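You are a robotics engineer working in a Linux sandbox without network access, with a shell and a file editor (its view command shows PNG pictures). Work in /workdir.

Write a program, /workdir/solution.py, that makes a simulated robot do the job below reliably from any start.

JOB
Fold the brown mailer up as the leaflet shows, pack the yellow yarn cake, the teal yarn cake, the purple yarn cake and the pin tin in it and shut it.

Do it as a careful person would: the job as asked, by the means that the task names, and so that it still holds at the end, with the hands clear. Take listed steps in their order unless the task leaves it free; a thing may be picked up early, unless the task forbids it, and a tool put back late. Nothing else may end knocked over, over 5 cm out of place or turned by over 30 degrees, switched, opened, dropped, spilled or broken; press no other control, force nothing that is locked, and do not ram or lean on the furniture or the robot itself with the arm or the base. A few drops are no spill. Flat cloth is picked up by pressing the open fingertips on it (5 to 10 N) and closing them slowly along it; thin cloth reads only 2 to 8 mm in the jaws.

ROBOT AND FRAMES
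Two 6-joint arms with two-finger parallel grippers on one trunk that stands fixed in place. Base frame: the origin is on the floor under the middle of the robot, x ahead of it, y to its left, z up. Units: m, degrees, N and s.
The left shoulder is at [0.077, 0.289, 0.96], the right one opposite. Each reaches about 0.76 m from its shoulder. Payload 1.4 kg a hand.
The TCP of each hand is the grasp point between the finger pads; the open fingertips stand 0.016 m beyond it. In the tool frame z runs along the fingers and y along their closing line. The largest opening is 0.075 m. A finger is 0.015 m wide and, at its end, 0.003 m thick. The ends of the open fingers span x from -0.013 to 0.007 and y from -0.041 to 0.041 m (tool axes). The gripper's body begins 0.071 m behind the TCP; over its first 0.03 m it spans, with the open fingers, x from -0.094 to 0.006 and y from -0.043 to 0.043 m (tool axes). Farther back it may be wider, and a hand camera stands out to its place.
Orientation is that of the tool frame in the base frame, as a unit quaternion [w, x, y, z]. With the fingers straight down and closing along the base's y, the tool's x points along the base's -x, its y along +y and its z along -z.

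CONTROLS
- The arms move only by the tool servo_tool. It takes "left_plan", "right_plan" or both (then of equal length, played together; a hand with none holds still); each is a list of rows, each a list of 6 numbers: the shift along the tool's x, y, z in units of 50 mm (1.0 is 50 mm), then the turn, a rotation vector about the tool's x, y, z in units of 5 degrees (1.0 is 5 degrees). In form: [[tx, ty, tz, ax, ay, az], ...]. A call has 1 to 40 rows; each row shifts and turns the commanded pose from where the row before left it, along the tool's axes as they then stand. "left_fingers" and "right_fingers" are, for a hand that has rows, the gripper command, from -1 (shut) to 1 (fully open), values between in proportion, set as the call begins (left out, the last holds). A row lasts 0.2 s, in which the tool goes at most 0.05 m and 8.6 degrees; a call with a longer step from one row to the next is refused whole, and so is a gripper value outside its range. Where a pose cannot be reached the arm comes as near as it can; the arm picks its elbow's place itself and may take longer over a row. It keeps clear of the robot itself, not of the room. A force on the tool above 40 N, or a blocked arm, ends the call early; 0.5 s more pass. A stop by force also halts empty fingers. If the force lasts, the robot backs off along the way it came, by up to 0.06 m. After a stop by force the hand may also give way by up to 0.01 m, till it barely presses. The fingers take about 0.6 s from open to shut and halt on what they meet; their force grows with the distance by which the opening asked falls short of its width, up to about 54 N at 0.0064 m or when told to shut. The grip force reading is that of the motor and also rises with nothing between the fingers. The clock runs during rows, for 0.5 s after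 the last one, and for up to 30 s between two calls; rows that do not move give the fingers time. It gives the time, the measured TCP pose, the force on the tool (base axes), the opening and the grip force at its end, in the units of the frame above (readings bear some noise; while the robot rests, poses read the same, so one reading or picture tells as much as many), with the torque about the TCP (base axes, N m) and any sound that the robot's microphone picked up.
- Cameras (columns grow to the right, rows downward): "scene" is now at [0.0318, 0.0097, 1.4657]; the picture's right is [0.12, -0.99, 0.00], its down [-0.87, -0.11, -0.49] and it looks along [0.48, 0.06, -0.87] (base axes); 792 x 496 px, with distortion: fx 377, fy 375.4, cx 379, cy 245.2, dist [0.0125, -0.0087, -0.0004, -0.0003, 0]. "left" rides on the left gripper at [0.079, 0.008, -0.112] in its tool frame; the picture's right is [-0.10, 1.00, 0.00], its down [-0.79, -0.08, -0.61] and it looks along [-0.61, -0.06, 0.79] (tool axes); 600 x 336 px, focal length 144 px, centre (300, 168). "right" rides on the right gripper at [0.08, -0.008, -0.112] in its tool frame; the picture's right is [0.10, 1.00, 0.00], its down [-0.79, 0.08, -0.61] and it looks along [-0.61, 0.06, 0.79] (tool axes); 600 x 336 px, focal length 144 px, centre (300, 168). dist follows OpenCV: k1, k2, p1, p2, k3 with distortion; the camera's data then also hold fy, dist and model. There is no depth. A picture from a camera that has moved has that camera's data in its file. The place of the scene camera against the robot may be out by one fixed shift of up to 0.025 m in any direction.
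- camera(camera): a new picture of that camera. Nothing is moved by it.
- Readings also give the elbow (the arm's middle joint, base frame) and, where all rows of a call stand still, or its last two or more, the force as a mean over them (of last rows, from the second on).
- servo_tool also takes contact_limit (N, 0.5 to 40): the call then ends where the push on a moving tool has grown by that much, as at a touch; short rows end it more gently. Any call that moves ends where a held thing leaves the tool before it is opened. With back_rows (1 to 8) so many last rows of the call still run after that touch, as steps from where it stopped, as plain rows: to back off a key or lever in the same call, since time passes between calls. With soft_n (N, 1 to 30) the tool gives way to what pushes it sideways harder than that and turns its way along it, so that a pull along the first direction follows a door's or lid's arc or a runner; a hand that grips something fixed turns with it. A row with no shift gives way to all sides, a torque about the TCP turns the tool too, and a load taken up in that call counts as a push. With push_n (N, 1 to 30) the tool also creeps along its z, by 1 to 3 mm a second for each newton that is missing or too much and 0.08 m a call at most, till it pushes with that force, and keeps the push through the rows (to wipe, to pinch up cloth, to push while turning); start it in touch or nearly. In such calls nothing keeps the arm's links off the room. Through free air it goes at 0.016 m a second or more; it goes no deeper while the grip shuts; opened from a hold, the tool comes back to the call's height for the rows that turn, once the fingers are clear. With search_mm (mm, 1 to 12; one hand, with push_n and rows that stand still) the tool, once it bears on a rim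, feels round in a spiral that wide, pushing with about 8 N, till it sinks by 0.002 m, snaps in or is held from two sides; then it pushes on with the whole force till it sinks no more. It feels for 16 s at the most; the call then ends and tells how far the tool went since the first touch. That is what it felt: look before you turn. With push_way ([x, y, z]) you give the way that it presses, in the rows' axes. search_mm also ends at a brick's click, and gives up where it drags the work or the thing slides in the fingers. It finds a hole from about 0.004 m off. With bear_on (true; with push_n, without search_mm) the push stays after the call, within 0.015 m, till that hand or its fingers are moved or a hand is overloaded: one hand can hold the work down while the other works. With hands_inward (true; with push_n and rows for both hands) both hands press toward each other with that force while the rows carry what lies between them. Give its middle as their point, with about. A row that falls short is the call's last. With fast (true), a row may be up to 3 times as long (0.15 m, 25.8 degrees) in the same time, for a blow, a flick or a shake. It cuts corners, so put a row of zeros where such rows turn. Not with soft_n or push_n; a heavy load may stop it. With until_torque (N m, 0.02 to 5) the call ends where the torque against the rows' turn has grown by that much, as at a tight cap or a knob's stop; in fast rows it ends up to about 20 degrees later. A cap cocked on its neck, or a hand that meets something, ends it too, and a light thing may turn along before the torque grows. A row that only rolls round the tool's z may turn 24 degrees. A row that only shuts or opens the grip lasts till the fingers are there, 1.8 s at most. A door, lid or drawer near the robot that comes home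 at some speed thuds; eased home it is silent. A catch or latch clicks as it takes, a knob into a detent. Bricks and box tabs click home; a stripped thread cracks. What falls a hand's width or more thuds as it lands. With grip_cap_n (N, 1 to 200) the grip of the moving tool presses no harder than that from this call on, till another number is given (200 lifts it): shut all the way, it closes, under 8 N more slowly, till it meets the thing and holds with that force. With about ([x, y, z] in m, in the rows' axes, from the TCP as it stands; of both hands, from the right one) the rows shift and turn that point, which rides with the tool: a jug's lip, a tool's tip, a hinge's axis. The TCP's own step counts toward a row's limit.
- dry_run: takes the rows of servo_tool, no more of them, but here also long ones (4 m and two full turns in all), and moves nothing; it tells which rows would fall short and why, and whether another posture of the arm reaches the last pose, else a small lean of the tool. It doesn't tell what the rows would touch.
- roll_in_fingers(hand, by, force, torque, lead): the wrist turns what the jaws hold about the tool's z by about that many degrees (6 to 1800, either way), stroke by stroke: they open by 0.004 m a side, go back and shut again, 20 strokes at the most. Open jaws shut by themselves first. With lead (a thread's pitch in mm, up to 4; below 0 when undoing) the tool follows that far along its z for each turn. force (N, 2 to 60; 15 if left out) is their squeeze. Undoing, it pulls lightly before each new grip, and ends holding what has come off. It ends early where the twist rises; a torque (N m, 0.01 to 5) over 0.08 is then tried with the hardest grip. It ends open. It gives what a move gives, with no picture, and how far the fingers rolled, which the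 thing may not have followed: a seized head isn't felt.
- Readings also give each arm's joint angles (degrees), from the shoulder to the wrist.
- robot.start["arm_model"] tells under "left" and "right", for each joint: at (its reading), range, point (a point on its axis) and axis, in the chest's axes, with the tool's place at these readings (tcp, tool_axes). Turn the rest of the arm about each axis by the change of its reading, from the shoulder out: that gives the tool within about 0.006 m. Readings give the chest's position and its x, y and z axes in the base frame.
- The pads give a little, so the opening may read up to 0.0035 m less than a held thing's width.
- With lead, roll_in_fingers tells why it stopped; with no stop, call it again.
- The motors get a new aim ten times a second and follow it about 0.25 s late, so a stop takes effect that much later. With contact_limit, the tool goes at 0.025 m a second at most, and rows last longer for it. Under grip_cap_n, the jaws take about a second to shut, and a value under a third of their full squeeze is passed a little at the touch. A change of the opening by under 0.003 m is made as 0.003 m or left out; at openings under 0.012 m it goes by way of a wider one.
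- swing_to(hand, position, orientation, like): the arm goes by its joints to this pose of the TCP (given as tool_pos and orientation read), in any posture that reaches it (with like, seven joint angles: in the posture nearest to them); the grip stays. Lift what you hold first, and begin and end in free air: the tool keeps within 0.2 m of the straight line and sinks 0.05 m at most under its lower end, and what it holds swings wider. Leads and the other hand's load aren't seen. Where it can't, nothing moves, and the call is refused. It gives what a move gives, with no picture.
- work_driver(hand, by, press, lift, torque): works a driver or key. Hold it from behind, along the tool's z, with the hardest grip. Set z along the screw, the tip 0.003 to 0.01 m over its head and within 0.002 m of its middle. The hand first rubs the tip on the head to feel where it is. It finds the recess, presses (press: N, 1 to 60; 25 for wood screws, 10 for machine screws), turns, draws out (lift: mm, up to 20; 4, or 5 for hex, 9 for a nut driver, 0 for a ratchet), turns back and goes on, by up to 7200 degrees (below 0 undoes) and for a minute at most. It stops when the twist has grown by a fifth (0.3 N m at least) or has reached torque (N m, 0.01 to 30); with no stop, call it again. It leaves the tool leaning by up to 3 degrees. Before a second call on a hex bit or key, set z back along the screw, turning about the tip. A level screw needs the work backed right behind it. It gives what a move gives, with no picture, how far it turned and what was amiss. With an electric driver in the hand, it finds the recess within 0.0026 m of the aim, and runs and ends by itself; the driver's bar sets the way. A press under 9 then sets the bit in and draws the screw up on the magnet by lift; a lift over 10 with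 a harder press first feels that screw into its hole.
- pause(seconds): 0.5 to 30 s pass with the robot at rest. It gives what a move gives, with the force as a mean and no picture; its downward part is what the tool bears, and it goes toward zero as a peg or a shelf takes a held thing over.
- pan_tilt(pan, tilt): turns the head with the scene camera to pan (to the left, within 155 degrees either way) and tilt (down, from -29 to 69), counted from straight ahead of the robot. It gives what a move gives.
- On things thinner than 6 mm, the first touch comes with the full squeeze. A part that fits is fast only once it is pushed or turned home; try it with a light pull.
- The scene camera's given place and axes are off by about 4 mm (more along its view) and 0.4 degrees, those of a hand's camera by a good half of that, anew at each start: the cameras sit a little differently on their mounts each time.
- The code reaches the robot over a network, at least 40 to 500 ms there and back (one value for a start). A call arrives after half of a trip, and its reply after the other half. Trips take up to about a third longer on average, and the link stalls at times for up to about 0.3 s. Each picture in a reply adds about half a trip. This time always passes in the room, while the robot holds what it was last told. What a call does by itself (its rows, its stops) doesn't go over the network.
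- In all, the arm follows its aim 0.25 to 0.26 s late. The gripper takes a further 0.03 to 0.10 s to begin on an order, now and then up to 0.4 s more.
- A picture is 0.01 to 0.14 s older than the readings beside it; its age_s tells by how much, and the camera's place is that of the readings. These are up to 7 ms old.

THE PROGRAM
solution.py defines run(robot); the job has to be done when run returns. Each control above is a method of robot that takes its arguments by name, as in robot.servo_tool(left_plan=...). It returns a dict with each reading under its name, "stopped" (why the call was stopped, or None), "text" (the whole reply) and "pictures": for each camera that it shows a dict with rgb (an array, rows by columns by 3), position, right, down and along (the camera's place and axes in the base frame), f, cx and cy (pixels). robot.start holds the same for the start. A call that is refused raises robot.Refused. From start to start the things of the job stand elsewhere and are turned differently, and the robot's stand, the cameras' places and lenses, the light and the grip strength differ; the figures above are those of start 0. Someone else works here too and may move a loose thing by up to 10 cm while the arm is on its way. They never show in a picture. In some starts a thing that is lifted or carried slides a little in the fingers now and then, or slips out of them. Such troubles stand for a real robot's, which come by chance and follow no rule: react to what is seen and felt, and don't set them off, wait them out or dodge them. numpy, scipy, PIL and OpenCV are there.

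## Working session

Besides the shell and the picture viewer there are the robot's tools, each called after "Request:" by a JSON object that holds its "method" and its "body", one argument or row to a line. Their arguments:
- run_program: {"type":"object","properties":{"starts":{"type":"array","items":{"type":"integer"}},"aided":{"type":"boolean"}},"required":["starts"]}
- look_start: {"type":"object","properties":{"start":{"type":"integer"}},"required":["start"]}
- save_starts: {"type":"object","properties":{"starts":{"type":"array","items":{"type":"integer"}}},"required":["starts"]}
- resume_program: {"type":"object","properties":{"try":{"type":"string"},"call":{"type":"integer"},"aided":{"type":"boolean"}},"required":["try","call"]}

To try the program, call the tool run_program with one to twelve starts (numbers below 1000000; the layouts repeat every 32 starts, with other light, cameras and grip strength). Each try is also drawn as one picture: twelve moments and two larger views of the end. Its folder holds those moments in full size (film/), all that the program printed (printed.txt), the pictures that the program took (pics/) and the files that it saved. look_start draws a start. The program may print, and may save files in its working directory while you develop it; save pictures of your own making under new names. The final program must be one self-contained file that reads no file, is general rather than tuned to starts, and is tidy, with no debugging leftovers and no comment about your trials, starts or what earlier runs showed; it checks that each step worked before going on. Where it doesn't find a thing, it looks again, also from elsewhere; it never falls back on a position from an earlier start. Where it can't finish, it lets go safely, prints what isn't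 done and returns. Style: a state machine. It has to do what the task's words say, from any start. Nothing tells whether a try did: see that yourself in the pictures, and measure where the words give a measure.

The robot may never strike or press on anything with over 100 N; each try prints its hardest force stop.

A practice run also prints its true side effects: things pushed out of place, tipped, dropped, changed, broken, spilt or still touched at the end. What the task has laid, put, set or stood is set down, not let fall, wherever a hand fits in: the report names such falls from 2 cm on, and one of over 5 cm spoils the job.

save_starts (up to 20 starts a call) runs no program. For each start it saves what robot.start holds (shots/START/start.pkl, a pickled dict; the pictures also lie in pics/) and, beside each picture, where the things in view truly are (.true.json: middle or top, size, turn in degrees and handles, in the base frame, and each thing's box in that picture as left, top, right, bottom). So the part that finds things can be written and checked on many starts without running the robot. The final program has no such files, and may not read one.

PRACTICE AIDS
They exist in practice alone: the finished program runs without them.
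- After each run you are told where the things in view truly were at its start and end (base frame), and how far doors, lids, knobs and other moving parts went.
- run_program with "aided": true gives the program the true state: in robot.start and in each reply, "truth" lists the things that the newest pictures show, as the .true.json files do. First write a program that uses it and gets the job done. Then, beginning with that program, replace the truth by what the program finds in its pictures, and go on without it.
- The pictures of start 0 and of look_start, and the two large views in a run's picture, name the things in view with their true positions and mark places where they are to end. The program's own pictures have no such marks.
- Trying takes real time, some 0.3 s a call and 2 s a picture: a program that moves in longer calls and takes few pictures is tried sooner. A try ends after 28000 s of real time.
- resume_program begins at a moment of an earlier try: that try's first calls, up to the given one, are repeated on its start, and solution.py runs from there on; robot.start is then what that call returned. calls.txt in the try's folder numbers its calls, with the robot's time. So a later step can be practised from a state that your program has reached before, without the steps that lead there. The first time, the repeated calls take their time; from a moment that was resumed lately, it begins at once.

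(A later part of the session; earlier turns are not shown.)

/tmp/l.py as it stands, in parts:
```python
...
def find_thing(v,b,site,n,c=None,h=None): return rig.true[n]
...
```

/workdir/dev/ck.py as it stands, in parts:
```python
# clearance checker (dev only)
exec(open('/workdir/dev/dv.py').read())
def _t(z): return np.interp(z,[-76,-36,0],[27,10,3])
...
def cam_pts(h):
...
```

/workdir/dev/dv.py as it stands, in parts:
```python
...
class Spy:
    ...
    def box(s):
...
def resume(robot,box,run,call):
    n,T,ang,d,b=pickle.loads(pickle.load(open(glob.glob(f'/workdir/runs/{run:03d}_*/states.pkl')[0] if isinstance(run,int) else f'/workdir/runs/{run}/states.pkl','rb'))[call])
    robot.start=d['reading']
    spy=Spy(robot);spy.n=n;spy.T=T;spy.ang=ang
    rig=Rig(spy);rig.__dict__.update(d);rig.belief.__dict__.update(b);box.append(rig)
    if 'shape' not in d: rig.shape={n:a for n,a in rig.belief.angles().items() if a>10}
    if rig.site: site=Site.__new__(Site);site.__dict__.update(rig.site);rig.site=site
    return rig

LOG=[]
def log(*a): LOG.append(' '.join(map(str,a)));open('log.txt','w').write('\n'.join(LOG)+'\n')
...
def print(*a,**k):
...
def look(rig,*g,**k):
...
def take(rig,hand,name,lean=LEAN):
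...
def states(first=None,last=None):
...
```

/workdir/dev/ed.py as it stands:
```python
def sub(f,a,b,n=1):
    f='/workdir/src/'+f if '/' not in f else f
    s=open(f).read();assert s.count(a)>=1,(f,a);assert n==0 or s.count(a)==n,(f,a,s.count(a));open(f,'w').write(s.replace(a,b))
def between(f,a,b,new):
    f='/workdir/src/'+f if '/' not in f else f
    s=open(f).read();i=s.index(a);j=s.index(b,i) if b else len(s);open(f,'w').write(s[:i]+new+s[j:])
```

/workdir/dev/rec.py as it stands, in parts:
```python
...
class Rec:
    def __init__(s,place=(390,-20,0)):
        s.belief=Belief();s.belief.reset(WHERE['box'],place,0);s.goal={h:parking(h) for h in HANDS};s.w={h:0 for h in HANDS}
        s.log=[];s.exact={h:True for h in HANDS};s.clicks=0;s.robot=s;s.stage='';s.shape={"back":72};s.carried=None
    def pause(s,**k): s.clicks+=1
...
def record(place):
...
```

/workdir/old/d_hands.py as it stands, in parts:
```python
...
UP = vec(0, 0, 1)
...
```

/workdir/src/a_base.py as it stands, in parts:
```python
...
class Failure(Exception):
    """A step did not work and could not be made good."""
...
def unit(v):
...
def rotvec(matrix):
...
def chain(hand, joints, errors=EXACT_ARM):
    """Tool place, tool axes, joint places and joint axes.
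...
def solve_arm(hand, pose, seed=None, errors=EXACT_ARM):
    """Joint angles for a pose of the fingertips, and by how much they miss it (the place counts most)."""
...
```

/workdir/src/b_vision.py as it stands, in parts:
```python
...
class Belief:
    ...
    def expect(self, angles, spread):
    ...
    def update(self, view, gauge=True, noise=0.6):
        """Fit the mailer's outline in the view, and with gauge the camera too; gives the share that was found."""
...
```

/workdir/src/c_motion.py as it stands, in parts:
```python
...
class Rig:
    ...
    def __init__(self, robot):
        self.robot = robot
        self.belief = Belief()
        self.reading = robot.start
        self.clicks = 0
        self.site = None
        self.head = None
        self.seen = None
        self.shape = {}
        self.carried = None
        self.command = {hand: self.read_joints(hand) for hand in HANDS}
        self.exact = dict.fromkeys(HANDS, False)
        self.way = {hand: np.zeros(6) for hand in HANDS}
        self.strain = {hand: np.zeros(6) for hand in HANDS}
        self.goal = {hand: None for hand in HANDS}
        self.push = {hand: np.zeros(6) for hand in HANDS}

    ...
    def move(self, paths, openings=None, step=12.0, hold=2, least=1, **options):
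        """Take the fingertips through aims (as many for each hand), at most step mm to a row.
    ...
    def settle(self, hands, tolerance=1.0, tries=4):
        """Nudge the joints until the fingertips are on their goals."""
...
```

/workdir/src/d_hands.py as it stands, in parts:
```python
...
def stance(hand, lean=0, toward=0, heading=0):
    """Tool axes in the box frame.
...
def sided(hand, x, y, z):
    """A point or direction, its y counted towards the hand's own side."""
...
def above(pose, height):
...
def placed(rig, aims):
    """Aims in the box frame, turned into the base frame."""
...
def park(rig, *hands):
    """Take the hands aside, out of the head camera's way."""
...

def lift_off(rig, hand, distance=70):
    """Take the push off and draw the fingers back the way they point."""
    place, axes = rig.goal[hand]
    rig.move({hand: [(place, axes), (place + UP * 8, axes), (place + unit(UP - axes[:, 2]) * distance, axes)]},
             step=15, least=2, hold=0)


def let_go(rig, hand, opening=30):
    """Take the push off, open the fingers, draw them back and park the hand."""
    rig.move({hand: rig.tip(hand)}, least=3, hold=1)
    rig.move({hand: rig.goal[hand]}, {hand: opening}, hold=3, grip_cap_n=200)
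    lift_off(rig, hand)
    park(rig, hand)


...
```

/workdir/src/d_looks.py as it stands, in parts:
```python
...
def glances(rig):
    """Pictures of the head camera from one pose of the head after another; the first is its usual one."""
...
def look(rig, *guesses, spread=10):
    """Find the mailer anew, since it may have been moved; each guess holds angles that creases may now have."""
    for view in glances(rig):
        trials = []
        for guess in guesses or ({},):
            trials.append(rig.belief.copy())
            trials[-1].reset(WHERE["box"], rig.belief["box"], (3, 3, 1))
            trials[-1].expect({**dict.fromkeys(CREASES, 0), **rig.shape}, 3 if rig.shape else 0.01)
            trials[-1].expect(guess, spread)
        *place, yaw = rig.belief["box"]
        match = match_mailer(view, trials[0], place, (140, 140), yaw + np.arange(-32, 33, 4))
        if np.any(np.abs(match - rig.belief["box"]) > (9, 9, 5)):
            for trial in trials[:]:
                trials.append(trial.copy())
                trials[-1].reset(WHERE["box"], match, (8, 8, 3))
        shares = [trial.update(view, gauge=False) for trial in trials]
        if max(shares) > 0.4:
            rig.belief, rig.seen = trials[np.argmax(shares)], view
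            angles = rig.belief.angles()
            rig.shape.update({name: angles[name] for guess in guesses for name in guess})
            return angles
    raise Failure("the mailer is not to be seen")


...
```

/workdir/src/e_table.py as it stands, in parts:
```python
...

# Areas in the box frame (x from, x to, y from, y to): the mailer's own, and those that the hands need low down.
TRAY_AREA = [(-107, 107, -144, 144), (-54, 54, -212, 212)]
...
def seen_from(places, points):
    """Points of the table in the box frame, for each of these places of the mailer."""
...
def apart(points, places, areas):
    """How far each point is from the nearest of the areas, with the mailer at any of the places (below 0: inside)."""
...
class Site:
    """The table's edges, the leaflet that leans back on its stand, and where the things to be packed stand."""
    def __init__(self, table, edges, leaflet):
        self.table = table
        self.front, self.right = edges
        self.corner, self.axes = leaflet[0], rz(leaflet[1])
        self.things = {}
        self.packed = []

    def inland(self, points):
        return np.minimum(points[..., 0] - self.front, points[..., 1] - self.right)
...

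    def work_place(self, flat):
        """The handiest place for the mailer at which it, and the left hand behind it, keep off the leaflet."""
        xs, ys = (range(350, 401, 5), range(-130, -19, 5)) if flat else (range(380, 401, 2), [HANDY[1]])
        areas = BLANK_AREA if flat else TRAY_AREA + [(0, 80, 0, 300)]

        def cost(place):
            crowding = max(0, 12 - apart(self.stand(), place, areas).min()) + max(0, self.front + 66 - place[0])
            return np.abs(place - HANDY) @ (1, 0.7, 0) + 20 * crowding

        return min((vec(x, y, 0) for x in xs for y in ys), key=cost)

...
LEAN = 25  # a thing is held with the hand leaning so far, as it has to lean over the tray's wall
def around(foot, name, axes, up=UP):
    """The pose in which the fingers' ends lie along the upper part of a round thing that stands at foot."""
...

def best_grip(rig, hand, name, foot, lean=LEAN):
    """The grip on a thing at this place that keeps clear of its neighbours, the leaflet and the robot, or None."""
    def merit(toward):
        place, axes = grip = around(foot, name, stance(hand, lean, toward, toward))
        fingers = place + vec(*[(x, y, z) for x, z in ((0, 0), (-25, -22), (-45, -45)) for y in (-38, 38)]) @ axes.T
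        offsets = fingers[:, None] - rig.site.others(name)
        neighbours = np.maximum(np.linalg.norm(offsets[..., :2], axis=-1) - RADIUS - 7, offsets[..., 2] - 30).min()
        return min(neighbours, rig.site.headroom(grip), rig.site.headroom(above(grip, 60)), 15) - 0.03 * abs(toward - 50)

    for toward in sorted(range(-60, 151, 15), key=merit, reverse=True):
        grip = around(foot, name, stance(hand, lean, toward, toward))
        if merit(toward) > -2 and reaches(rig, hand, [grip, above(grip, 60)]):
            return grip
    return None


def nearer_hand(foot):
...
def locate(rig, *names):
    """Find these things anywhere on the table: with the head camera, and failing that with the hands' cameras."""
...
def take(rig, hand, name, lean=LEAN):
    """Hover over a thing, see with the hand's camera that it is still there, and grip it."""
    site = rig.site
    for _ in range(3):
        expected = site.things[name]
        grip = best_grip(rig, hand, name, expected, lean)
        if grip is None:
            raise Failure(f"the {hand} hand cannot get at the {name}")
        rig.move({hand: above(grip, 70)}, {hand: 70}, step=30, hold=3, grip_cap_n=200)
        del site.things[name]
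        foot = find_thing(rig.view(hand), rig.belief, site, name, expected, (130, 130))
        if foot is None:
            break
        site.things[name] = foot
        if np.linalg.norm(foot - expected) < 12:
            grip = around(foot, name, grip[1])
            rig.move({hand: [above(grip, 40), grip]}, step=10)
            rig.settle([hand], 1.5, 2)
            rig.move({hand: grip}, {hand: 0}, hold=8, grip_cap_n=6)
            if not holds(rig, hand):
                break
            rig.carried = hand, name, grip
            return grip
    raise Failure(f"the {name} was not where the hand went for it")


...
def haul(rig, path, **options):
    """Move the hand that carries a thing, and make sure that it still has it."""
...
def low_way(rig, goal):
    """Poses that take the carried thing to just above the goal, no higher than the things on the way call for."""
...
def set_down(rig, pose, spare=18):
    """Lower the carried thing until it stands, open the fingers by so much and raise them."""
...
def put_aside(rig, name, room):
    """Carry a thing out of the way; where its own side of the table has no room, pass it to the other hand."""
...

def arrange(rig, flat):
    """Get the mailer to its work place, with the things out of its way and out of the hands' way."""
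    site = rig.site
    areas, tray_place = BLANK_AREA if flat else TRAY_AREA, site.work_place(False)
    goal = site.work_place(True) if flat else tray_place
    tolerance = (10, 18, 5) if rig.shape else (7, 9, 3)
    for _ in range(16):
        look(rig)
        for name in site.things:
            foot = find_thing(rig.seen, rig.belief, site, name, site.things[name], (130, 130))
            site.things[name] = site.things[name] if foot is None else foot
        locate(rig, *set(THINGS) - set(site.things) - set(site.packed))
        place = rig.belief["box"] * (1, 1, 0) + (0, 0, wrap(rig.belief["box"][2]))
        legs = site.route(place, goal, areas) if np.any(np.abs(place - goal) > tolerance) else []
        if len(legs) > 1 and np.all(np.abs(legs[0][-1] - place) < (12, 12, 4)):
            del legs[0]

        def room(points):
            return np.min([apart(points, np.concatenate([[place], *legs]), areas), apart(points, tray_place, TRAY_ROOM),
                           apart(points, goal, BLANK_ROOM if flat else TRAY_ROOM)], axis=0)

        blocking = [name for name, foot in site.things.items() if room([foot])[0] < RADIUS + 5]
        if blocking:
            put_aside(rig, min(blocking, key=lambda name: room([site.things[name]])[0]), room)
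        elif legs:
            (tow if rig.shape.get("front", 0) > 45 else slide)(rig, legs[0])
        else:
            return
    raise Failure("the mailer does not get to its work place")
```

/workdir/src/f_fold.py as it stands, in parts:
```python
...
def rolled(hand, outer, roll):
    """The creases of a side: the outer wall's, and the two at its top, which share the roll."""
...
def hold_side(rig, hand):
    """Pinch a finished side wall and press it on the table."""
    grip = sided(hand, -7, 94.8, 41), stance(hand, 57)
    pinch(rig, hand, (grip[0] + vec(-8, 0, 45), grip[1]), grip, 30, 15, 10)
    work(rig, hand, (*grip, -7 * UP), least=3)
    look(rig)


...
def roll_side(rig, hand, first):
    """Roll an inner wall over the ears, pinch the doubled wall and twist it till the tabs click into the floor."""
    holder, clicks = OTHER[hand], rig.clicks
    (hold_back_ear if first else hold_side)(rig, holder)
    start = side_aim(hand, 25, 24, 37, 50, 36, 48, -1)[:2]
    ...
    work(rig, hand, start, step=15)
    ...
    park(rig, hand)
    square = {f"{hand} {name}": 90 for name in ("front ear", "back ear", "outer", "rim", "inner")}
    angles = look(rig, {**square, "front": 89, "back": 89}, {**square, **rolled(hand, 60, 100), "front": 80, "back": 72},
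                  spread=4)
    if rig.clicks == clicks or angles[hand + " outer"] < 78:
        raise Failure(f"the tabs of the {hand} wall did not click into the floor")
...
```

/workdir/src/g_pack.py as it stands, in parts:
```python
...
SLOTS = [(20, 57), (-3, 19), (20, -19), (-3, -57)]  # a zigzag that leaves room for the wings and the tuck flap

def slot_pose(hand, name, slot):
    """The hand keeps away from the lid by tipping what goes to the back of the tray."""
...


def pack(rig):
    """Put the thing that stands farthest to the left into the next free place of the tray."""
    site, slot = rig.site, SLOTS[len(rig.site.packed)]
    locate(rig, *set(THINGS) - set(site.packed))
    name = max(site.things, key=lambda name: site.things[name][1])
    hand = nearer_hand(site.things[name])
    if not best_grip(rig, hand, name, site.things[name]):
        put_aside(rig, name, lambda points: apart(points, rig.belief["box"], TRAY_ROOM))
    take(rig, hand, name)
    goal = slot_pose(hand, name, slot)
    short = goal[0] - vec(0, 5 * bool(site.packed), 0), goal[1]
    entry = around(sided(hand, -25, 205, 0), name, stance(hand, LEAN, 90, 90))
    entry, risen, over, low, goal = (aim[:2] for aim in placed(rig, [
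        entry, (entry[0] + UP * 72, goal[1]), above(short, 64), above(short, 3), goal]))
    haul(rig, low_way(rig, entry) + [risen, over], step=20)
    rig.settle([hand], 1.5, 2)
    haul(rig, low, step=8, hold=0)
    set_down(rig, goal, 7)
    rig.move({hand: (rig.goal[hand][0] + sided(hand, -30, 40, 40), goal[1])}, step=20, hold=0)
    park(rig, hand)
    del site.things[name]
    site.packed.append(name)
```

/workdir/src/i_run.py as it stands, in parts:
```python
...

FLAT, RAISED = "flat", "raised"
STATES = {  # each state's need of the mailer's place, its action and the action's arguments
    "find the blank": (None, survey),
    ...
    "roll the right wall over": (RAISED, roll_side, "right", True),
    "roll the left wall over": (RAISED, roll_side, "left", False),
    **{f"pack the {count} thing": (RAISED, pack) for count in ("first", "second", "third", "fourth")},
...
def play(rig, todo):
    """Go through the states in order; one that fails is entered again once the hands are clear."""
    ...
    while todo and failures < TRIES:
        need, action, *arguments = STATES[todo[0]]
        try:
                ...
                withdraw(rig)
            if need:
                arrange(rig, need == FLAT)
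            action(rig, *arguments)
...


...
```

```bash
cd /workdir; cat > dev/t11.py <<'E'
exec(open('/workdir/dev/rec.py').read())
r=record((402,-20,0));seed=None
for st,h,pose,w,ang,oth in r.log:
    if st=='crease_tuck left' and h=='right':
        q,m=solve_arm(h,pose,seed);seed=q;pl=chain(h,q)[2]
        C=cam_pts(h)@pose[1].T+pose[0];k=C[:,0].argmin()
        if C[k,0]<215: print(pose[0],'cam',C[k],'wrist',pl[3],pl[4],pl[5])
E
python3 dev/t11.py | awk 'NR%2==0'; grep -rn "meet the robot" runs/*/printed.txt runs/*/log.txt | cut -d: -f1 | uniq -c
```

```text
[ 276.7 -383.7  941.8] cam [ 166.2 -405.7 1088.7] wrist [ 306.5 -382.4 1200.2] [ 347.7 -396.2 1128.4] [ 312.3 -383.7 1091. ]
[ 283.4 -367.4  933.5] cam [ 164.7 -389.4 1074. ] wrist [ 298.6 -365.3 1193.2] [ 344.3 -377.8 1124. ] [ 310.4 -367.4 1084.6]
[ 290.1 -351.1  925.3] cam [ 163.6 -373.1 1058.8] wrist [ 290.5 -348.6 1185.4] [ 340.6 -359.1 1119. ] [ 308.5 -351.1 1077.6]
[ 296.7 -334.8  917.1] cam [ 162.9 -356.8 1043.2] wrist [ 282.2 -332.4 1176.7] [ 336.6 -340.4 1113.4] [ 306.5 -334.8 1070.2]
[ 303.4 -318.5  908.9] cam [ 162.6 -340.5 1027.1] wrist [ 273.9 -316.9 1167.2] [ 332.4 -321.5 1107.2] [ 304.4 -318.5 1062.3]
[ 310.1 -302.2  900.6] cam [ 162.8 -324.2 1010.7] wrist [ 265.9 -302.  1156.9] [ 327.8 -302.6 1100.4] [ 302.4 -302.2 1053.9]
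[ 316.8 -285.9  892.4] cam [ 163.5 -307.9  993.9] wrist [ 258.2 -287.7 1145.7] [ 323.1 -283.7 1092.8] [ 300.4 -285.9 1045. ]
[ 323.5 -269.6  884.2] cam [ 164.6 -291.6  976.8] wrist [ 251.  -274.  1133.9] [ 318.2 -264.8 1084.5] [ 298.4 -269.6 1035.6]
[ 330.2 -253.3  875.9] cam [ 166.3 -275.3  959.4] wrist [ 244.4 -260.7 1121.3] [ 313.1 -246.1 1075.5] [ 296.6 -253.3 1025.7]
[ 336.9 -237.   867.7] cam [ 168.5 -259.   941.7] wrist [ 238.7 -247.9 1108.1] [ 308.1 -227.6 1065.7] [ 294.8 -237.  1015.3]
[ 343.5 -220.7  859.5] cam [ 171.3 -242.7  923.8] wrist [ 233.7 -235.2 1094.3] [ 303.2 -209.3 1055.2] [ 293.2 -220.7 1004.4]
[ 350.2 -204.4  851.3] cam [ 174.6 -226.4  905.7] wrist [ 229.4 -222.7 1080. ] [ 298.3 -191.2 1044. ] [ 291.7 -204.4  993.1]
[ 356.9 -188.1  843. ] cam [ 178.5 -210.1  887.4] wrist [ 225.9 -210.2 1065.2] [ 293.8 -173.5 1032.1] [ 290.4 -188.1  981.3]
[ 363.6 -171.8  834.8] cam [ 182.9 -193.8  869. ] wrist [ 223.1 -197.6 1049.8] [ 289.4 -156.  1019.6] [ 289.4 -171.8  969.1]
[ 370.3 -155.5  826.6] cam [ 188.  -177.5  850.4] wrist [ 220.9 -184.9 1033.8] [ 285.5 -138.7 1006.6] [ 288.5 -155.5  956.4]
[ 377.  -139.2  818.3] cam [ 193.6 -161.2  831.8] wrist [ 219.3 -172.  1017.3] [ 281.9 -121.8  993. ] [ 288.  -139.2  943.3]
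[ 383.7 -122.9  810.1] cam [ 199.8 -144.9  813.1] wrist [ 218.1 -159.1 1000.2] [ 278.7 -105.1  978.9] [ 287.7 -122.9  929.9]
[ 389.  -114.8  794.8] cam [ 205.1 -136.8  792.5] wrist [ 219.4 -152.4  980. ] [279.3 -97.  960.5] [ 289.7 -114.8  911.7]
[ 393.  -114.8  772.2] cam [ 209.1 -136.8  770. ] wrist [ 222.9 -152.2  957.2] [283.4 -97.3 938.1] [ 293.7 -114.8  889.2]
[ 395.  -114.8  761. ] cam [ 211.1 -136.8  758.8] wrist [ 224.6 -152.1  945.9] [285.4 -97.4 926.9] [ 295.7 -114.8  878. ]
[ 395.  -114.8  761. ] cam [ 211.1 -136.8  758.8] wrist [ 224.6 -152.1  945.9] [285.4 -97.4 926.9] [ 295.7 -114.8  878. ]
[ 395.  -114.8  761. ] cam [ 211.1 -136.8  758.8] wrist [ 224.6 -152.1  945.9] [285.4 -97.4 926.9] [ 295.7 -114.8  878. ]
[ 389.4 -114.8  777.9] cam [ 205.6 -136.8  775.7] wrist [ 219.8 -152.4  963.1] [279.7 -97.  943.7] [ 290.1 -114.8  894.9]
[ 378.3 -114.8  795.8] cam [ 194.4 -136.8  793.5] wrist [ 210.2 -153.1  981.7] [268.4 -96.2 961.2] [ 279.  -114.8  912.7]
[ 367.2 -114.8  813.6] cam [ 183.3 -136.8  811.4] wrist [ 200.8 -153.7 1000.4] [257.  -95.3 978.6] [ 267.8 -114.8  930.6]
[ 358.8 -123.4  826.4] cam [ 175.  -145.4  829.7] wrist [ 197.1 -160.9 1018.4] [ 253.5 -103.7  994.5] [ 263.1 -123.4  946.3]
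[ 353.3 -140.7  834.1] cam [ 170.  -162.7  848.5] wrist [ 199.4 -174.7 1035.1] [ 258.5 -121.5 1008.5] [ 264.9 -140.7  959.6]
[ 347.7 -158.   841.8] cam [ 165.6 -180.   867.3] wrist [ 202.2 -188.3 1051.3] [ 264.  -139.7 1022. ] [ 267.1 -158.   972.4]
[ 342.2 -175.3  849.6] cam [ 161.9 -197.3  885.9] wrist [ 205.6 -201.7 1066.8] [ 269.9 -158.3 1034.9] [ 269.6 -175.3  984.7]
[ 336.6 -192.6  857.3] cam [ 158.9 -214.6  904.4] wrist [ 209.7 -214.9 1081.7] [ 276.1 -177.1 1047.1] [ 272.3 -192.6  996.6]
[ 331.1 -209.9  865. ] cam [ 156.5 -231.9  922.8] wrist [ 214.7 -227.9 1096.1] [ 282.7 -196.3 1058.6] [ 275.2 -209.9 1007.9]
[ 325.5 -227.2  872.7] cam [ 154.7 -249.2  940.9] wrist [ 220.7 -241.  1110. ] [ 289.5 -215.7 1069.3] [ 278.4 -227.2 1018.8]
[ 320.  -244.4  880.5] cam [ 153.6 -266.4  958.8] wrist [ 227.6 -254.2 1123.3] [ 296.4 -235.4 1079.2] [ 281.7 -244.4 1029.1]
[ 314.4 -261.7  888.2] cam [ 153.1 -283.7  976.4] wrist [ 235.5 -267.8 1135.9] [ 303.4 -255.4 1088.2] [ 285.2 -261.7 1038.8]
[ 308.9 -279.   895.9] cam [ 153.1 -301.   993.7] wrist [ 244.3 -281.9 1147.8] [ 310.2 -275.5 1096.4] [ 288.8 -279.  1048. ]
[ 303.3 -296.3  903.6] cam [ 153.8 -318.3 1010.6] wrist [ 253.7 -296.7 1158.9] [ 316.9 -295.7 1103.7] [ 292.4 -296.3 1056.7]
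[ 297.8 -313.6  911.4] cam [ 154.9 -335.6 1027.2] wrist [ 263.7 -312.3 1169.2] [ 323.3 -315.8 1110.2] [ 296.1 -313.6 1064.8]
[ 292.2 -330.9  919.1] cam [ 156.6 -352.9 1043.3] wrist [ 274.  -328.5 1178.5] [ 329.4 -335.9 1116. ] [ 299.8 -330.9 1072.3]
[ 286.7 -348.1  926.8] cam [ 158.8 -370.1 1059. ] wrist [ 284.3 -345.5 1186.9] [ 335.2 -355.9 1121. ] [ 303.5 -348.1 1079.3]
[ 281.1 -365.4  934.5] cam [ 161.4 -387.4 1074.2] wrist [ 294.5 -363.2 1194.3] [ 340.7 -375.6 1125.4] [ 307.1 -365.4 1085.8]
[ 275.6 -382.7  942.3] cam [ 164.5 -404.7 1088.8] wrist [ 304.5 -381.4 1200.8] [ 345.9 -395.2 1129.2] [ 310.6 -382.7 1091.7]
[ 270. -400.  950.] cam [ 168. -422. 1103.] wrist [ 314.  -400.  1206.3] [ 350.7 -414.5 1132.3] [ 314. -400. 1097.]
     16 runs/034_start12/printed.txt
      3 runs/035_start12/printed.txt
      5 runs/094_start12/log.txt
     30 runs/095_start12/log.txt
```

```bash
cd /workdir; cat > /tmp/e.py <<'E'
exec(open('/workdir/dev/ed.py').read())
f='f_fold.py'
sub(f,'vec(-8, 0, 45)','vec(-8, 0, 80)')
between(f,'    angles = look(rig, {**square','    if rig.clicks == clicks','''    loose = {"front": 80, "back": 72} if first else {}
    angles = look(rig, {**square, "front": 89, "back": 89},
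                  *({**rolled(hand, *sprung), **loose} for sprung in ((60, 100), (48, 24))), spread=6)
''')
f='d_hands.py'
between(f,'def lift_off','def let_go','''def lift_off(rig, hand, distance=70):
    """Take the push off and draw the fingers back the way they point, unless that leads to the robot's body."""
    place, axes = rig.goal[hand]
    away = 1.2 * UP if axes[0, 2] > 0.8 else unit(UP - axes[:, 2])
    rig.move({hand: [(place, axes), (place + UP * 8, axes), (place + away * distance, axes)]}, step=15, least=2, hold=0)


''')
f='d_looks.py'
sub(f,'''            rig.belief, rig.seen = trials[np.argmax(shares)], view
            angles = rig.belief.angles()
            rig.shape.update({name: angles[name] for guess in guesses for name in guess})
''','''            best = int(np.argmax(shares))
            rig.belief, rig.seen, angles = trials[best], view, trials[best].angles()
            rig.shape.update({name: angles[name] for name in guesses[best % len(guesses)]})
''')
sub(f,'''    for view in glances(rig):
        trials = []
        for guess in guesses or ({},):''','''    guesses = guesses or ({},)
    for view in glances(rig):
        trials = []
        for guess in guesses:''')
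f='e_table.py'
between(f,'# Areas in the box frame','PIVOT =','''# Areas in the box frame (x from, x to, y from, y to) for each stage of the mailer: its own, and with what
# the hands need low down.
FLAT, RAISED, LOCKED = STAGES = range(3)
TRAY_AREA = [(-107, 107, -144, 144), (-54, 54, -212, 212)]
BLANK_AREA = TRAY_AREA + [(107, 205, -131, 131), (107, 258, -85, 85)]
AREAS = BLANK_AREA, TRAY_AREA, [(-56, 56, -102, 180)]
ROOMS = (BLANK_AREA + [(-10, 35, -228, 228), (107, 230, -283, 0), (-125, -107, -64, 37)],
         TRAY_AREA + [(-68, 91, -315, 315), (-191, -107, -117, 0), (54, 190, -195, 195)],
         [(-68, 75, -260, 315), (-195, -54, -120, -70)])
TOLERANCES = (7, 9, 3), (10, 18, 5), (6, 15, 4)
HANDY = vec(390, -20, 0)   # the mailer's place (x, y, yaw) at which both hands reach all of it best
''')
sub(f,'''        self.packed = []
''','''        self.packed = []
        self.places = self.work_place(FLAT), self.work_place(RAISED), HANDY + (13, 0, 0)
''')
sub(f,'def work_place(self, flat):','def work_place(self, stage):')
sub(f,'''        xs, ys = (range(350, 401, 5), range(-130, -19, 5)) if flat else (range(380, 401, 2), [HANDY[1]])
        areas = BLANK_AREA if flat else TRAY_AREA + [(0, 80, 0, 300)]
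''','''        xs, ys = (range(350, 401, 5), range(-130, -19, 5)) if stage == FLAT else (range(380, 401, 2), [HANDY[1]])
        areas = BLANK_AREA if stage == FLAT else TRAY_AREA + [(0, 80, 0, 300)]
''')
between(f,'def arrange','    for _ in range(16)','''def arrange(rig, stage):
    """Get the mailer to its work place, with the things out of its way and out of the hands' way."""
    site, areas, goal = rig.site, AREAS[stage], rig.site.places[stage]
    tolerance = TOLERANCES[max(stage, bool(rig.shape))]
''')
between(f,'            return np.min([apart(points, np.conc','        if blocking','''            return np.min([apart(points, np.concatenate([[place], *legs]), areas),
                           *(apart(points, site.places[later], ROOMS[later]) for later in STAGES[stage:])], axis=0)

        blocking = [name for name, foot in site.things.items() if room([foot])[0] < RADIUS + 5 and not in_tray(rig, foot)]
''')
sub(f,'''def best_grip(rig, hand, name, foot, lean=LEAN):
    """The grip on a thing at this place that keeps clear of its neighbours, the leaflet and the robot, or None."""
''','''def in_tray(rig, foot):
    return rig.shape.get("left rim") == 90 and apart([foot], rig.belief["box"], [(-45, 45, -80, 80)])[0] < 0


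def tray_grip(rig, hand, name, slot):
    """The grip on a thing at this place of the tray: the hand keeps off the lid by tipping what is near it."""
    tip = ry(np.interp(slot[0], (-20, -3, 20), (0, -10, -18)))
    foot = vec(*slot, CARD + RADIUS * abs(tip[2, 0]))
    return placed(rig, around(foot, name, tip @ stance(hand, LEAN, 90, 90), tip[:, 2]))[0][:2]


def best_grip(rig, hand, name, foot, lean=LEAN):
    """The grip on a thing at this place that keeps clear of its neighbours, the leaflet and the robot, or None."""
''')
sub(f,'''    for toward in sorted(range(-60''','''    if in_tray(rig, foot):
        return tray_grip(rig, hand, name, np.ravel(seen_from(rig.belief["box"], [foot])))
    for toward in sorted(range(-60''')
sub(f,'{hand: 70}, step=30, hold=3','{hand: 54 if in_tray(rig, expected) else 70}, step=30, hold=3')
sub(f,'            grip = around(foot, name, grip[1])','            grip = grip[0] + foot - expected, grip[1]')
f='g_pack.py'
between(f,'def slot_pose',None,'''def pack(rig):
    """Put the thing that stands farthest to the left, or lies astray in the tray, into the tray's next free place."""
    site, slot = rig.site, SLOTS[len(rig.site.packed)]
    locate(rig, *set(THINGS) - set(site.packed))
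    name = max(site.things, key=lambda name: (in_tray(rig, site.things[name]), site.things[name][1]))
    if not best_grip(rig, nearer_hand(site.things[name]), name, site.things[name]):
        put_aside(rig, name, lambda points: apart(points, rig.belief["box"], ROOMS[LOCKED]))
    hand, astray = nearer_hand(site.things[name]), in_tray(rig, site.things[name])
    grip = take(rig, hand, name)
    goal, short = (tray_grip(rig, hand, name, (slot[0], slot[1] - gap)) for gap in (0, 5 * bool(site.packed)))
    entry = placed(rig, around(sided(hand, -25, 205, 0), name, stance(hand, LEAN, 90, 90)))[0][:2]
    way = [above(grip, 40)] if astray else low_way(rig, entry) + [(entry[0] + UP * 72, goal[1])]
    haul(rig, way + [above(short, 64)], step=20)
    rig.settle([hand], 1.5, 2)
    haul(rig, above(short, 3), step=8, hold=0)
    set_down(rig, goal, 7)
    rig.move({hand: (rig.goal[hand][0] + sided(hand, -30, 40, 40), goal[1])}, step=20, hold=0)
    park(rig, hand)
    del site.things[name]
    look(rig)
    foot = find_thing(rig.seen, rig.belief, site, name, rig.belief["box"], (130, 160))
    log('   packed', name, None if foot is None else np.ravel(seen_from(rig.belief["box"], [foot])), slot,
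        np.ravel(seen_from(rig.robot.box(), [vec(*rig.robot.T[name]['centre']) * 1000])), rig.robot.T[name].get('tilt'))
    if foot is not None and np.linalg.norm(np.ravel(seen_from(rig.belief["box"], [foot])) - slot) > 12:
        site.things[name] = foot
        raise Failure(f"the {name} did not come to stand in its place")
    site.packed.append(name)
''')
f='i_run.py'
sub(f,'FLAT, RAISED = "flat", "raised"\n','')
s=open('src/i_run.py').read();i=s.index('    "roll the left wall over"');s=s[:i]+s[i:].replace('RAISED','LOCKED')
s=s.replace('''            if need:
                arrange(rig, need == FLAT)''','''            if stage is not None:
                arrange(rig, stage)''').replace('need, action, *arguments','stage, action, *arguments').replace("each state's need of the mailer's place, its action","for each state: the stage whose work place it needs, its action")
open('src/i_run.py','w').write(s)
sub('/workdir/dev/dv.py',"rig.site=site\n","rig.site=site\n    if rig.site: site.places=Site(site.table,(site.front,site.right),(site.corner,rotvec(site.axes)[2])).places\n")
E
python3 /tmp/e.py; grep -n "TRAY_ROOM\|BLANK_ROOM\|slot_pose\|work_place" src/*.py
cat > solution.py <<'E'
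exec(open('/workdir/dev/dv.py').read())
@dev
def run(robot,box):
    rig=resume(robot,box,95,463)
    rig.shape.update({f"right {name}": 90 for name in ("front ear", "back ear", "outer", "rim", "inner")},front=89,back=89)
    play(rig,states('roll the left'))
E
```

```text
src/e_table.py:46:        self.places = self.work_place(FLAT), self.work_place(RAISED), HANDY + (13, 0, 0)
src/e_table.py:68:    def work_place(self, stage):
```

Request:
{"method": "resume_program", "body": {
  "try": "095_start12",
  "call": 463,
  "aided": true
}}

```text
start 12: the program ran to its end; ended at 1635 s after 222 calls; force stops 0; side effects: none; picture: runs/096_start12/film.png
truly, at the start (base frame, m): brown mailer middle [0.384, -0.015, 0.721], turned -78.0 degrees; yellow yarn cake middle [0.503, -0.303, 0.734], turned 29.0 degrees; brown mailer inside top [0.388, -0.015, 0.723], turned -78.0 degrees; teal yarn cake middle [0.309, -0.266, 0.734], turned -35.0 degrees; purple yarn cake middle [0.41, 0.251, 0.734], turned -152.0 degrees; pin tin middle [0.492, 0.182, 0.73], turned 15.0 degrees; brown mailer right front ear middle [0.33, -0.147, 0.721], turned to -0.0 degrees (shut 90.0, open 0.0); brown mailer right wall top middle [0.415, -0.167, 0.721], turned to 0.0 degrees (shut 90.0, open 0.0); brown mailer right inner wall middle [0.421, -0.196, 0.721], turned to 0.0 degrees (shut 90.0, open 0.0); brown mailer right outer wall middle [0.409, -0.138, 0.721], turned to -0.0 degrees (shut 90.0, open 0.0); brown mailer right back ear middle [0.485, -0.116, 0.721], turned to 0.0 degrees (shut 90.0, open 0.0); brown mailer front wall middle [0.305, -0.031, 0.721], turned to 0.0 degrees (shut 90.0, open 0.0); brown mailer back wall middle [0.463, 0.001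, 0.721], turned to -0.0 degrees (shut 90.0, open 0.0); brown mailer right lid wing middle [0.562, -0.087, 0.721], turned to 0.0 degrees (shut 90.0, open 0.0); brown mailer lid middle [0.54, 0.016, 0.721], turned to -0.0 degrees (shut 90.0, open 0.0); brown mailer left front ear middle [0.283, 0.085, 0.721], turned to -0.0 degrees (shut 90.0, open 0.0)
truly, at the end (base frame, m): brown mailer middle [0.398, -0.015, 0.721], turned -92.0 degrees; yellow yarn cake middle [0.394, -0.071, 0.737], turned 73.0 degrees; brown mailer inside top [0.402, -0.015, 0.723], turned -92.0 degrees; teal yarn cake middle [0.413, -0.034, 0.737], turned -10.0 degrees; purple yarn cake middle [0.417, 0.051, 0.737], turned 171.0 degrees; pin tin middle [0.403, 0.009, 0.733], turned -22.0 degrees; brown mailer right lid wing middle [0.446, -0.123, 0.828], turned to 10.5 degrees (shut 90.0, open 0.0); brown mailer right wall top middle [0.395, -0.11, 0.775], turned to 77.1 degrees (shut 90.0, open 0.0); brown mailer right front ear middle [0.364, -0.109, 0.747], turned to 89.5 degrees (shut 90.0, open 0.0); brown mailer right outer wall middle [0.395, -0.114, 0.748], turned to 89.6 degrees (shut 90.0, open 0.0); brown mailer right inner wall middle [0.395, -0.107, 0.75], turned to 102.0 degrees (shut 90.0, open 0.0); brown mailer left lid wing middle [0.451, 0.088, 0.828], turned to 16.4 degrees (shut 90.0, open 0.0); brown mailer left wall top middle [0.401, 0.08, 0.775], turned to 88.7 degrees (shut 90.0, open 0.0); brown mailer left outer wall middle [0.402, 0.083, 0.748], turned to 89.5 degrees (shut 90.0, open 0.0); brown mailer left inner wall middle [0.401, 0.076, 0.749], turned to 90.5 degrees (shut 90.0, open 0.0); brown mailer tuck flap middle [0.453, -0.017, 0.902], turned to 1.1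 degrees (shut 90.0, open 0.0)
truly, parts that move: brown mailer right front ear turns from 90 (shut) to 0 (open) degrees: -0 at the start, -0 to 90.2 on the way, 89.5 at the end; brown mailer right wall top turns from 90 (shut) to 0 (open) degrees: 0 at the start, 0 to 80.3 on the way, 77.1 at the end; brown mailer right inner wall turns from 90 (shut) to 0 (open) degrees: 0 at the start, 0 to 121.7 on the way, 102 at the end; brown mailer right outer wall turns from 90 (shut) to 0 (open) degrees: -0 at the start, -0 to 90.5 on the way, 89.6 at the end; brown mailer right back ear turns from 90 (shut) to 0 (open) degrees: 0 at the start, 0 to 91.3 on the way, 89.5 at the end; brown mailer front wall turns from 90 (shut) to 0 (open) degrees: 0 at the start, 0 to 89.5 on the way, 89.5 at the end; brown mailer back wall turns from 90 (shut) to 0 (open) degrees: -0 at the start, -0 to 90.8 on the way, 89.9 at the end; brown mailer right lid wing turns from 90 (shut) to 0 (open) degrees: 0 at the start, 0 to 17.6 on the way, 10.5 at the end
Could not fold the left wing: the left wing stands at 18 degrees only
Could not fold the left wing: the left wing stands at 17 degrees only
Could not fold the left wing: the left wing stands at 17 degrees only
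Could not fold the left wing: the left wing stands at 18 degrees only
Not done: fold the left wing; fold the right wing; fold the tuck flap; shut the lid
END call 685
```

```bash
cd /workdir; cat runs/096_start12/log.txt | cut -c1-200
```

```text
  [464] box[381. -23.   4.] e[ 0.4 -1.5 -0.6] Lo:44/45 Lr:4/-0 Li:18/20 Ro:90/99 Rr:78/90 Ri:100/90 Rfe:90/96 Rbe:90/95 Rw:10/13 front:?/81 back:?/89 lid:?/3 Lfe:?/88 Lbe:?/84
  [464] tow [381.4 -24.5   3.4] [403. -20.   0.]
  [478] box[397. -18.   1.] e[ 0.7 -1.3 -0.5]
[478] t1154 >> roll the left wall over
  [486] box[397. -16.   1.] e[-0.2 -1.9 -0.4] front:88/89 back:90/88 Ro:90/88 Rfe:90/90 Rbe:90/90
   ![498] None ['heard: click, click']
  [505] box[389. -13.   0.] e[ 0.3 -1.3  0.2] Lo:90/89 Lr:89/86 Lfe:90/89 Ro:90/99 Rfe:90/96 Rbe:90/95 front:?/76 Li:?/90 Lbe:?/90
  [506] box[389. -13.   0.] e[ 0.3 -1.5  0.2] Lr:89/89 front:?/79
  [506] tow [389.3 -14.5   0.2] [403. -20.   0.]
  [519] box[401. -20.   2.] e[ 0.3 -2.3 -0.2]
[519] t1251 >> pack the first thing
  [526] took purple yarn cake left w41.3 at [409.  350.3] e [ 5.  -0.7]
  [536] box[401. -20.   2.] e[ 0.3 -2.3 -0.2]
   packed purple yarn cake [18.4 60. ] (20, 57) [16.1 58.5] 0
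  [537] box[401. -20.   2.] e[ 0.3 -2.3 -0.2]
[537] t1286 >> pack the second thing
  [544] took pin tin left w41.3 at [544.9 228.5] e [ 1.9 -4.5]
  [554] box[395. -20.   2.] e[ 0.7 -1.7  0.3]
   packed pin tin [ 4.6 18.8] (-3, 19) [ 1.7 20. ] 0
  [555] box[395. -20.   2.] e[ 0.8 -1.8  0.3] Ro:90/90 Rfe:90/90 Rbe:90/90
  [555] tow [395.8 -21.8   2.3] [403. -20.   0.]
  [569] box[401. -15.   0.] e[ 0.1 -2.   0.1] Ro:90/99 Rfe:90/96 Rbe:90/95
[569] t1353 >> pack the third thing
  [576] took teal yarn cake right w40.9 at [ 600.  -359.5] e [ 3.  -5.5]
  [584] box[401. -15.   0.] e[ 0.3 -2.   0.1] Ro:90/96
   packed teal yarn cake [ 17.6 -19.1] (20, -19) [ 15. -19.] 0
  [585] box[401. -15.   0.] e[ 0.3 -1.9  0.1] Ro:90/99
[585] t1389 >> pack the fourth thing
  [591] took yellow yarn cake right w40.9 at [ 531.3 -362.8] e [ 1.3 -2.8]
  [601] box[399. -16.  -1.] e[ 0.3 -1.4 -0.1] Li:90/90 Ro:90/90 Rfe:90/90 front:?/90 Rbe:?/90
   packed yellow yarn cake [ -0.1 -55.8] (-3, -57) [ -2. -56.] 0
  [602] box[399. -16.  -1.] e[ 0.2 -1.4 -0.1] Ro:90/99 Rfe:90/95 front:?/79 Rbe:?/96
[602] t1424 >> fold the left wing
  [621] box[400. -16.  -1.] e[ 0.2 -1.6 -0.3] Lw:16/18 Ro:90/90 Rfe:90/90 front:?/89 Rbe:?/90
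Could not fold the left wing: the left wing stands at 18 degrees only
  [622] box[400. -16.  -1.] e[ 0.1 -1.6 -0.2]
[622] t1475 >> fold the left wing
  [642] box[400. -16.  -1.] e[ 0.2 -1.5 -0.6]
Could not fold the left wing: the left wing stands at 17 degrees only
  [643] box[400. -16.  -1.] e[ 0.3 -1.6 -0.7]
[643] t1528 >> fold the left wing
  [664] box[399. -15.  -2.] e[ 0.7 -1.8  0.1]
Could not fold the left wing: the left wing stands at 17 degrees only
  [665] box[399. -15.  -2.] e[ 0.6 -1.5  0.1] Ro:90/99 Rfe:90/96 front:?/78 Rbe:?/96
[665] t1581 >> fold the left wing
  [685] box[398. -15.  -2.] e[ 0.7 -1.7 -0.2]
Could not fold the left wing: the left wing stands at 18 degrees only
Not done: fold the left wing; fold the right wing; fold the tuck flap; shut the lid
END call 685
```

```bash
cd /workdir; cat > /tmp/e.py <<'E'
exec(open('/workdir/dev/ed.py').read())
f='d_looks.py'
sub(f,'''            trials[-1].expect({**dict.fromkeys(CREASES, 0), **rig.shape}, 3 if rig.shape else 0.01)
''','''            trials[-1].expect({**dict.fromkeys(CREASES, 0), **rig.shape}, 3 if rig.shape else 0.01)
            trials[-1].expect(dict.fromkeys(rig.locked, 90), 0.1)
''')
sub('c_motion.py','        self.shape = {}\n','        self.shape = {}\n        self.locked = set()\n')
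f='f_fold.py'
between(f,'    square = {f"{hand} {name}": 90',None,'''    square = {"front", "back", *(f"{hand} {name}" for name in ("front ear", "back ear", "outer", "rim", "inner"))}
    angles = look(rig, dict.fromkeys(square - rig.locked, 90), rolled(hand, 60, 100), rolled(hand, 48, 24), spread=6)
    if rig.clicks == clicks or angles[hand + " outer"] < 78:
        raise Failure(f"the tabs of the {hand} wall did not click into the floor")
    rig.locked |= square
''')
sub('e_table.py','rig.shape.get("left rim") == 90','"left rim" in rig.locked')
sub('/workdir/dev/dv.py',"    if rig.site: site=Site","    if 'locked' not in d: rig.locked={n for n,a in rig.shape.items() if a in(89,90)} if rig.shape.get('right rim')==90 else set()\n    if rig.site: site=Site")
sub('/workdir/dev/rec.py','s.shape={"back":72}','s.shape={"back":72};s.locked=set()')
E
python3 /tmp/e.py; diff <(sed -n '/def fold_wing/,/def crease_tuck/p' src/h_lid.py) <(grep -rn -A22 "def fold_wing" old/ | tail -24 | cut -d- -f3-) | head -50; ls old; ls runs/084_start12 runs/082_start12
```

```text
1,13c1,20
< def fold_wing(rig, hand):
<     """Fold a wing of the upright lid forward while the other hand holds the lid by its tuck flap."""
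<     holder = OTHER[hand]
<     pinch_tuck(rig, holder)
<     work(rig, holder, (*tuck_pinch(holder, 0, 0)[:2], -6 * UP), least=3)
<     first, last = vec(56, 88, 0), vec(53, 55, -35)
<     aims = [bend(TRAY, hand + " wing", angle, 170, SIDE[hand] * 123,
<                  stance(hand, *first + (last - first) * np.clip(angle / 90, 0, 1)), rest=0 if i < 7 else 80)
<             for i, angle in enumerate(WING_PATH)]
<     push_flap(rig, hand, (aims[0][0] + sided(hand, 0, 35, 0), aims[0][1]), aims, settle=True)
<     park(rig, hand)
<     let_go(rig, holder)
<     check_crease(rig, hand + " wing", 80, 88, 60, 20)
---
> old/h_lid.py:45:def fold_wing(rig, hand):
>     aims = wing_aims(hand)
>     work(rig, hand, [(aims[0][0] + sided(hand, 0, 35, 0), aims[0][1]), aims[0]], 0, step=25)
>     work(rig, hand, aims[1:7], step=8, hold=0)
>     br(rig,hand,'wing');br(rig,OTHER[hand],'');A(rig,'',hand)
>     rig.settle([hand], 1.5, 3);br(rig,hand,'wing')
>     rig.robot.pause(seconds=5);A(rig,'',hand)
>     work(rig, hand, aims[7:], step=8)
>     lift_off(rig, hand)
> 
> 
> def hold_side(rig, hand):
>     """Pinch a finished side wall near the front and press it on the table."""
>     grip = sided(hand, -13, 94.8, 40), stance(hand, 57)
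>     work(rig, hand, [(grip[0] + vec(-35, 0, 60), grip[1]), (grip[0] + vec(-10, 0, 30), grip[1])], 30, step=30)
>     work(rig, hand, grip, step=10)
>     rig.settle([hand], 1.5, 2)
>     work(rig, hand, grip, 0, hold=7, grip_cap_n=15)
>     work(rig, hand, (*grip, -7 * UP), least=3)
>     br(rig,hand,'side');A(rig,'',hand)
a_base.py
b_vision.py
b_worlds.py
c_motion.py
d_hands.py
d_looks.py
e_table.py
f_fold.py
g_pack.py
h_lid.py
runs/082_start12:
calls.txt
film
film.png
pics
printed.txt
solution.py
states.pkl

runs/084_start12:
calls.txt
film
film.png
pics
printed.txt
solution.py
states.pkl
```

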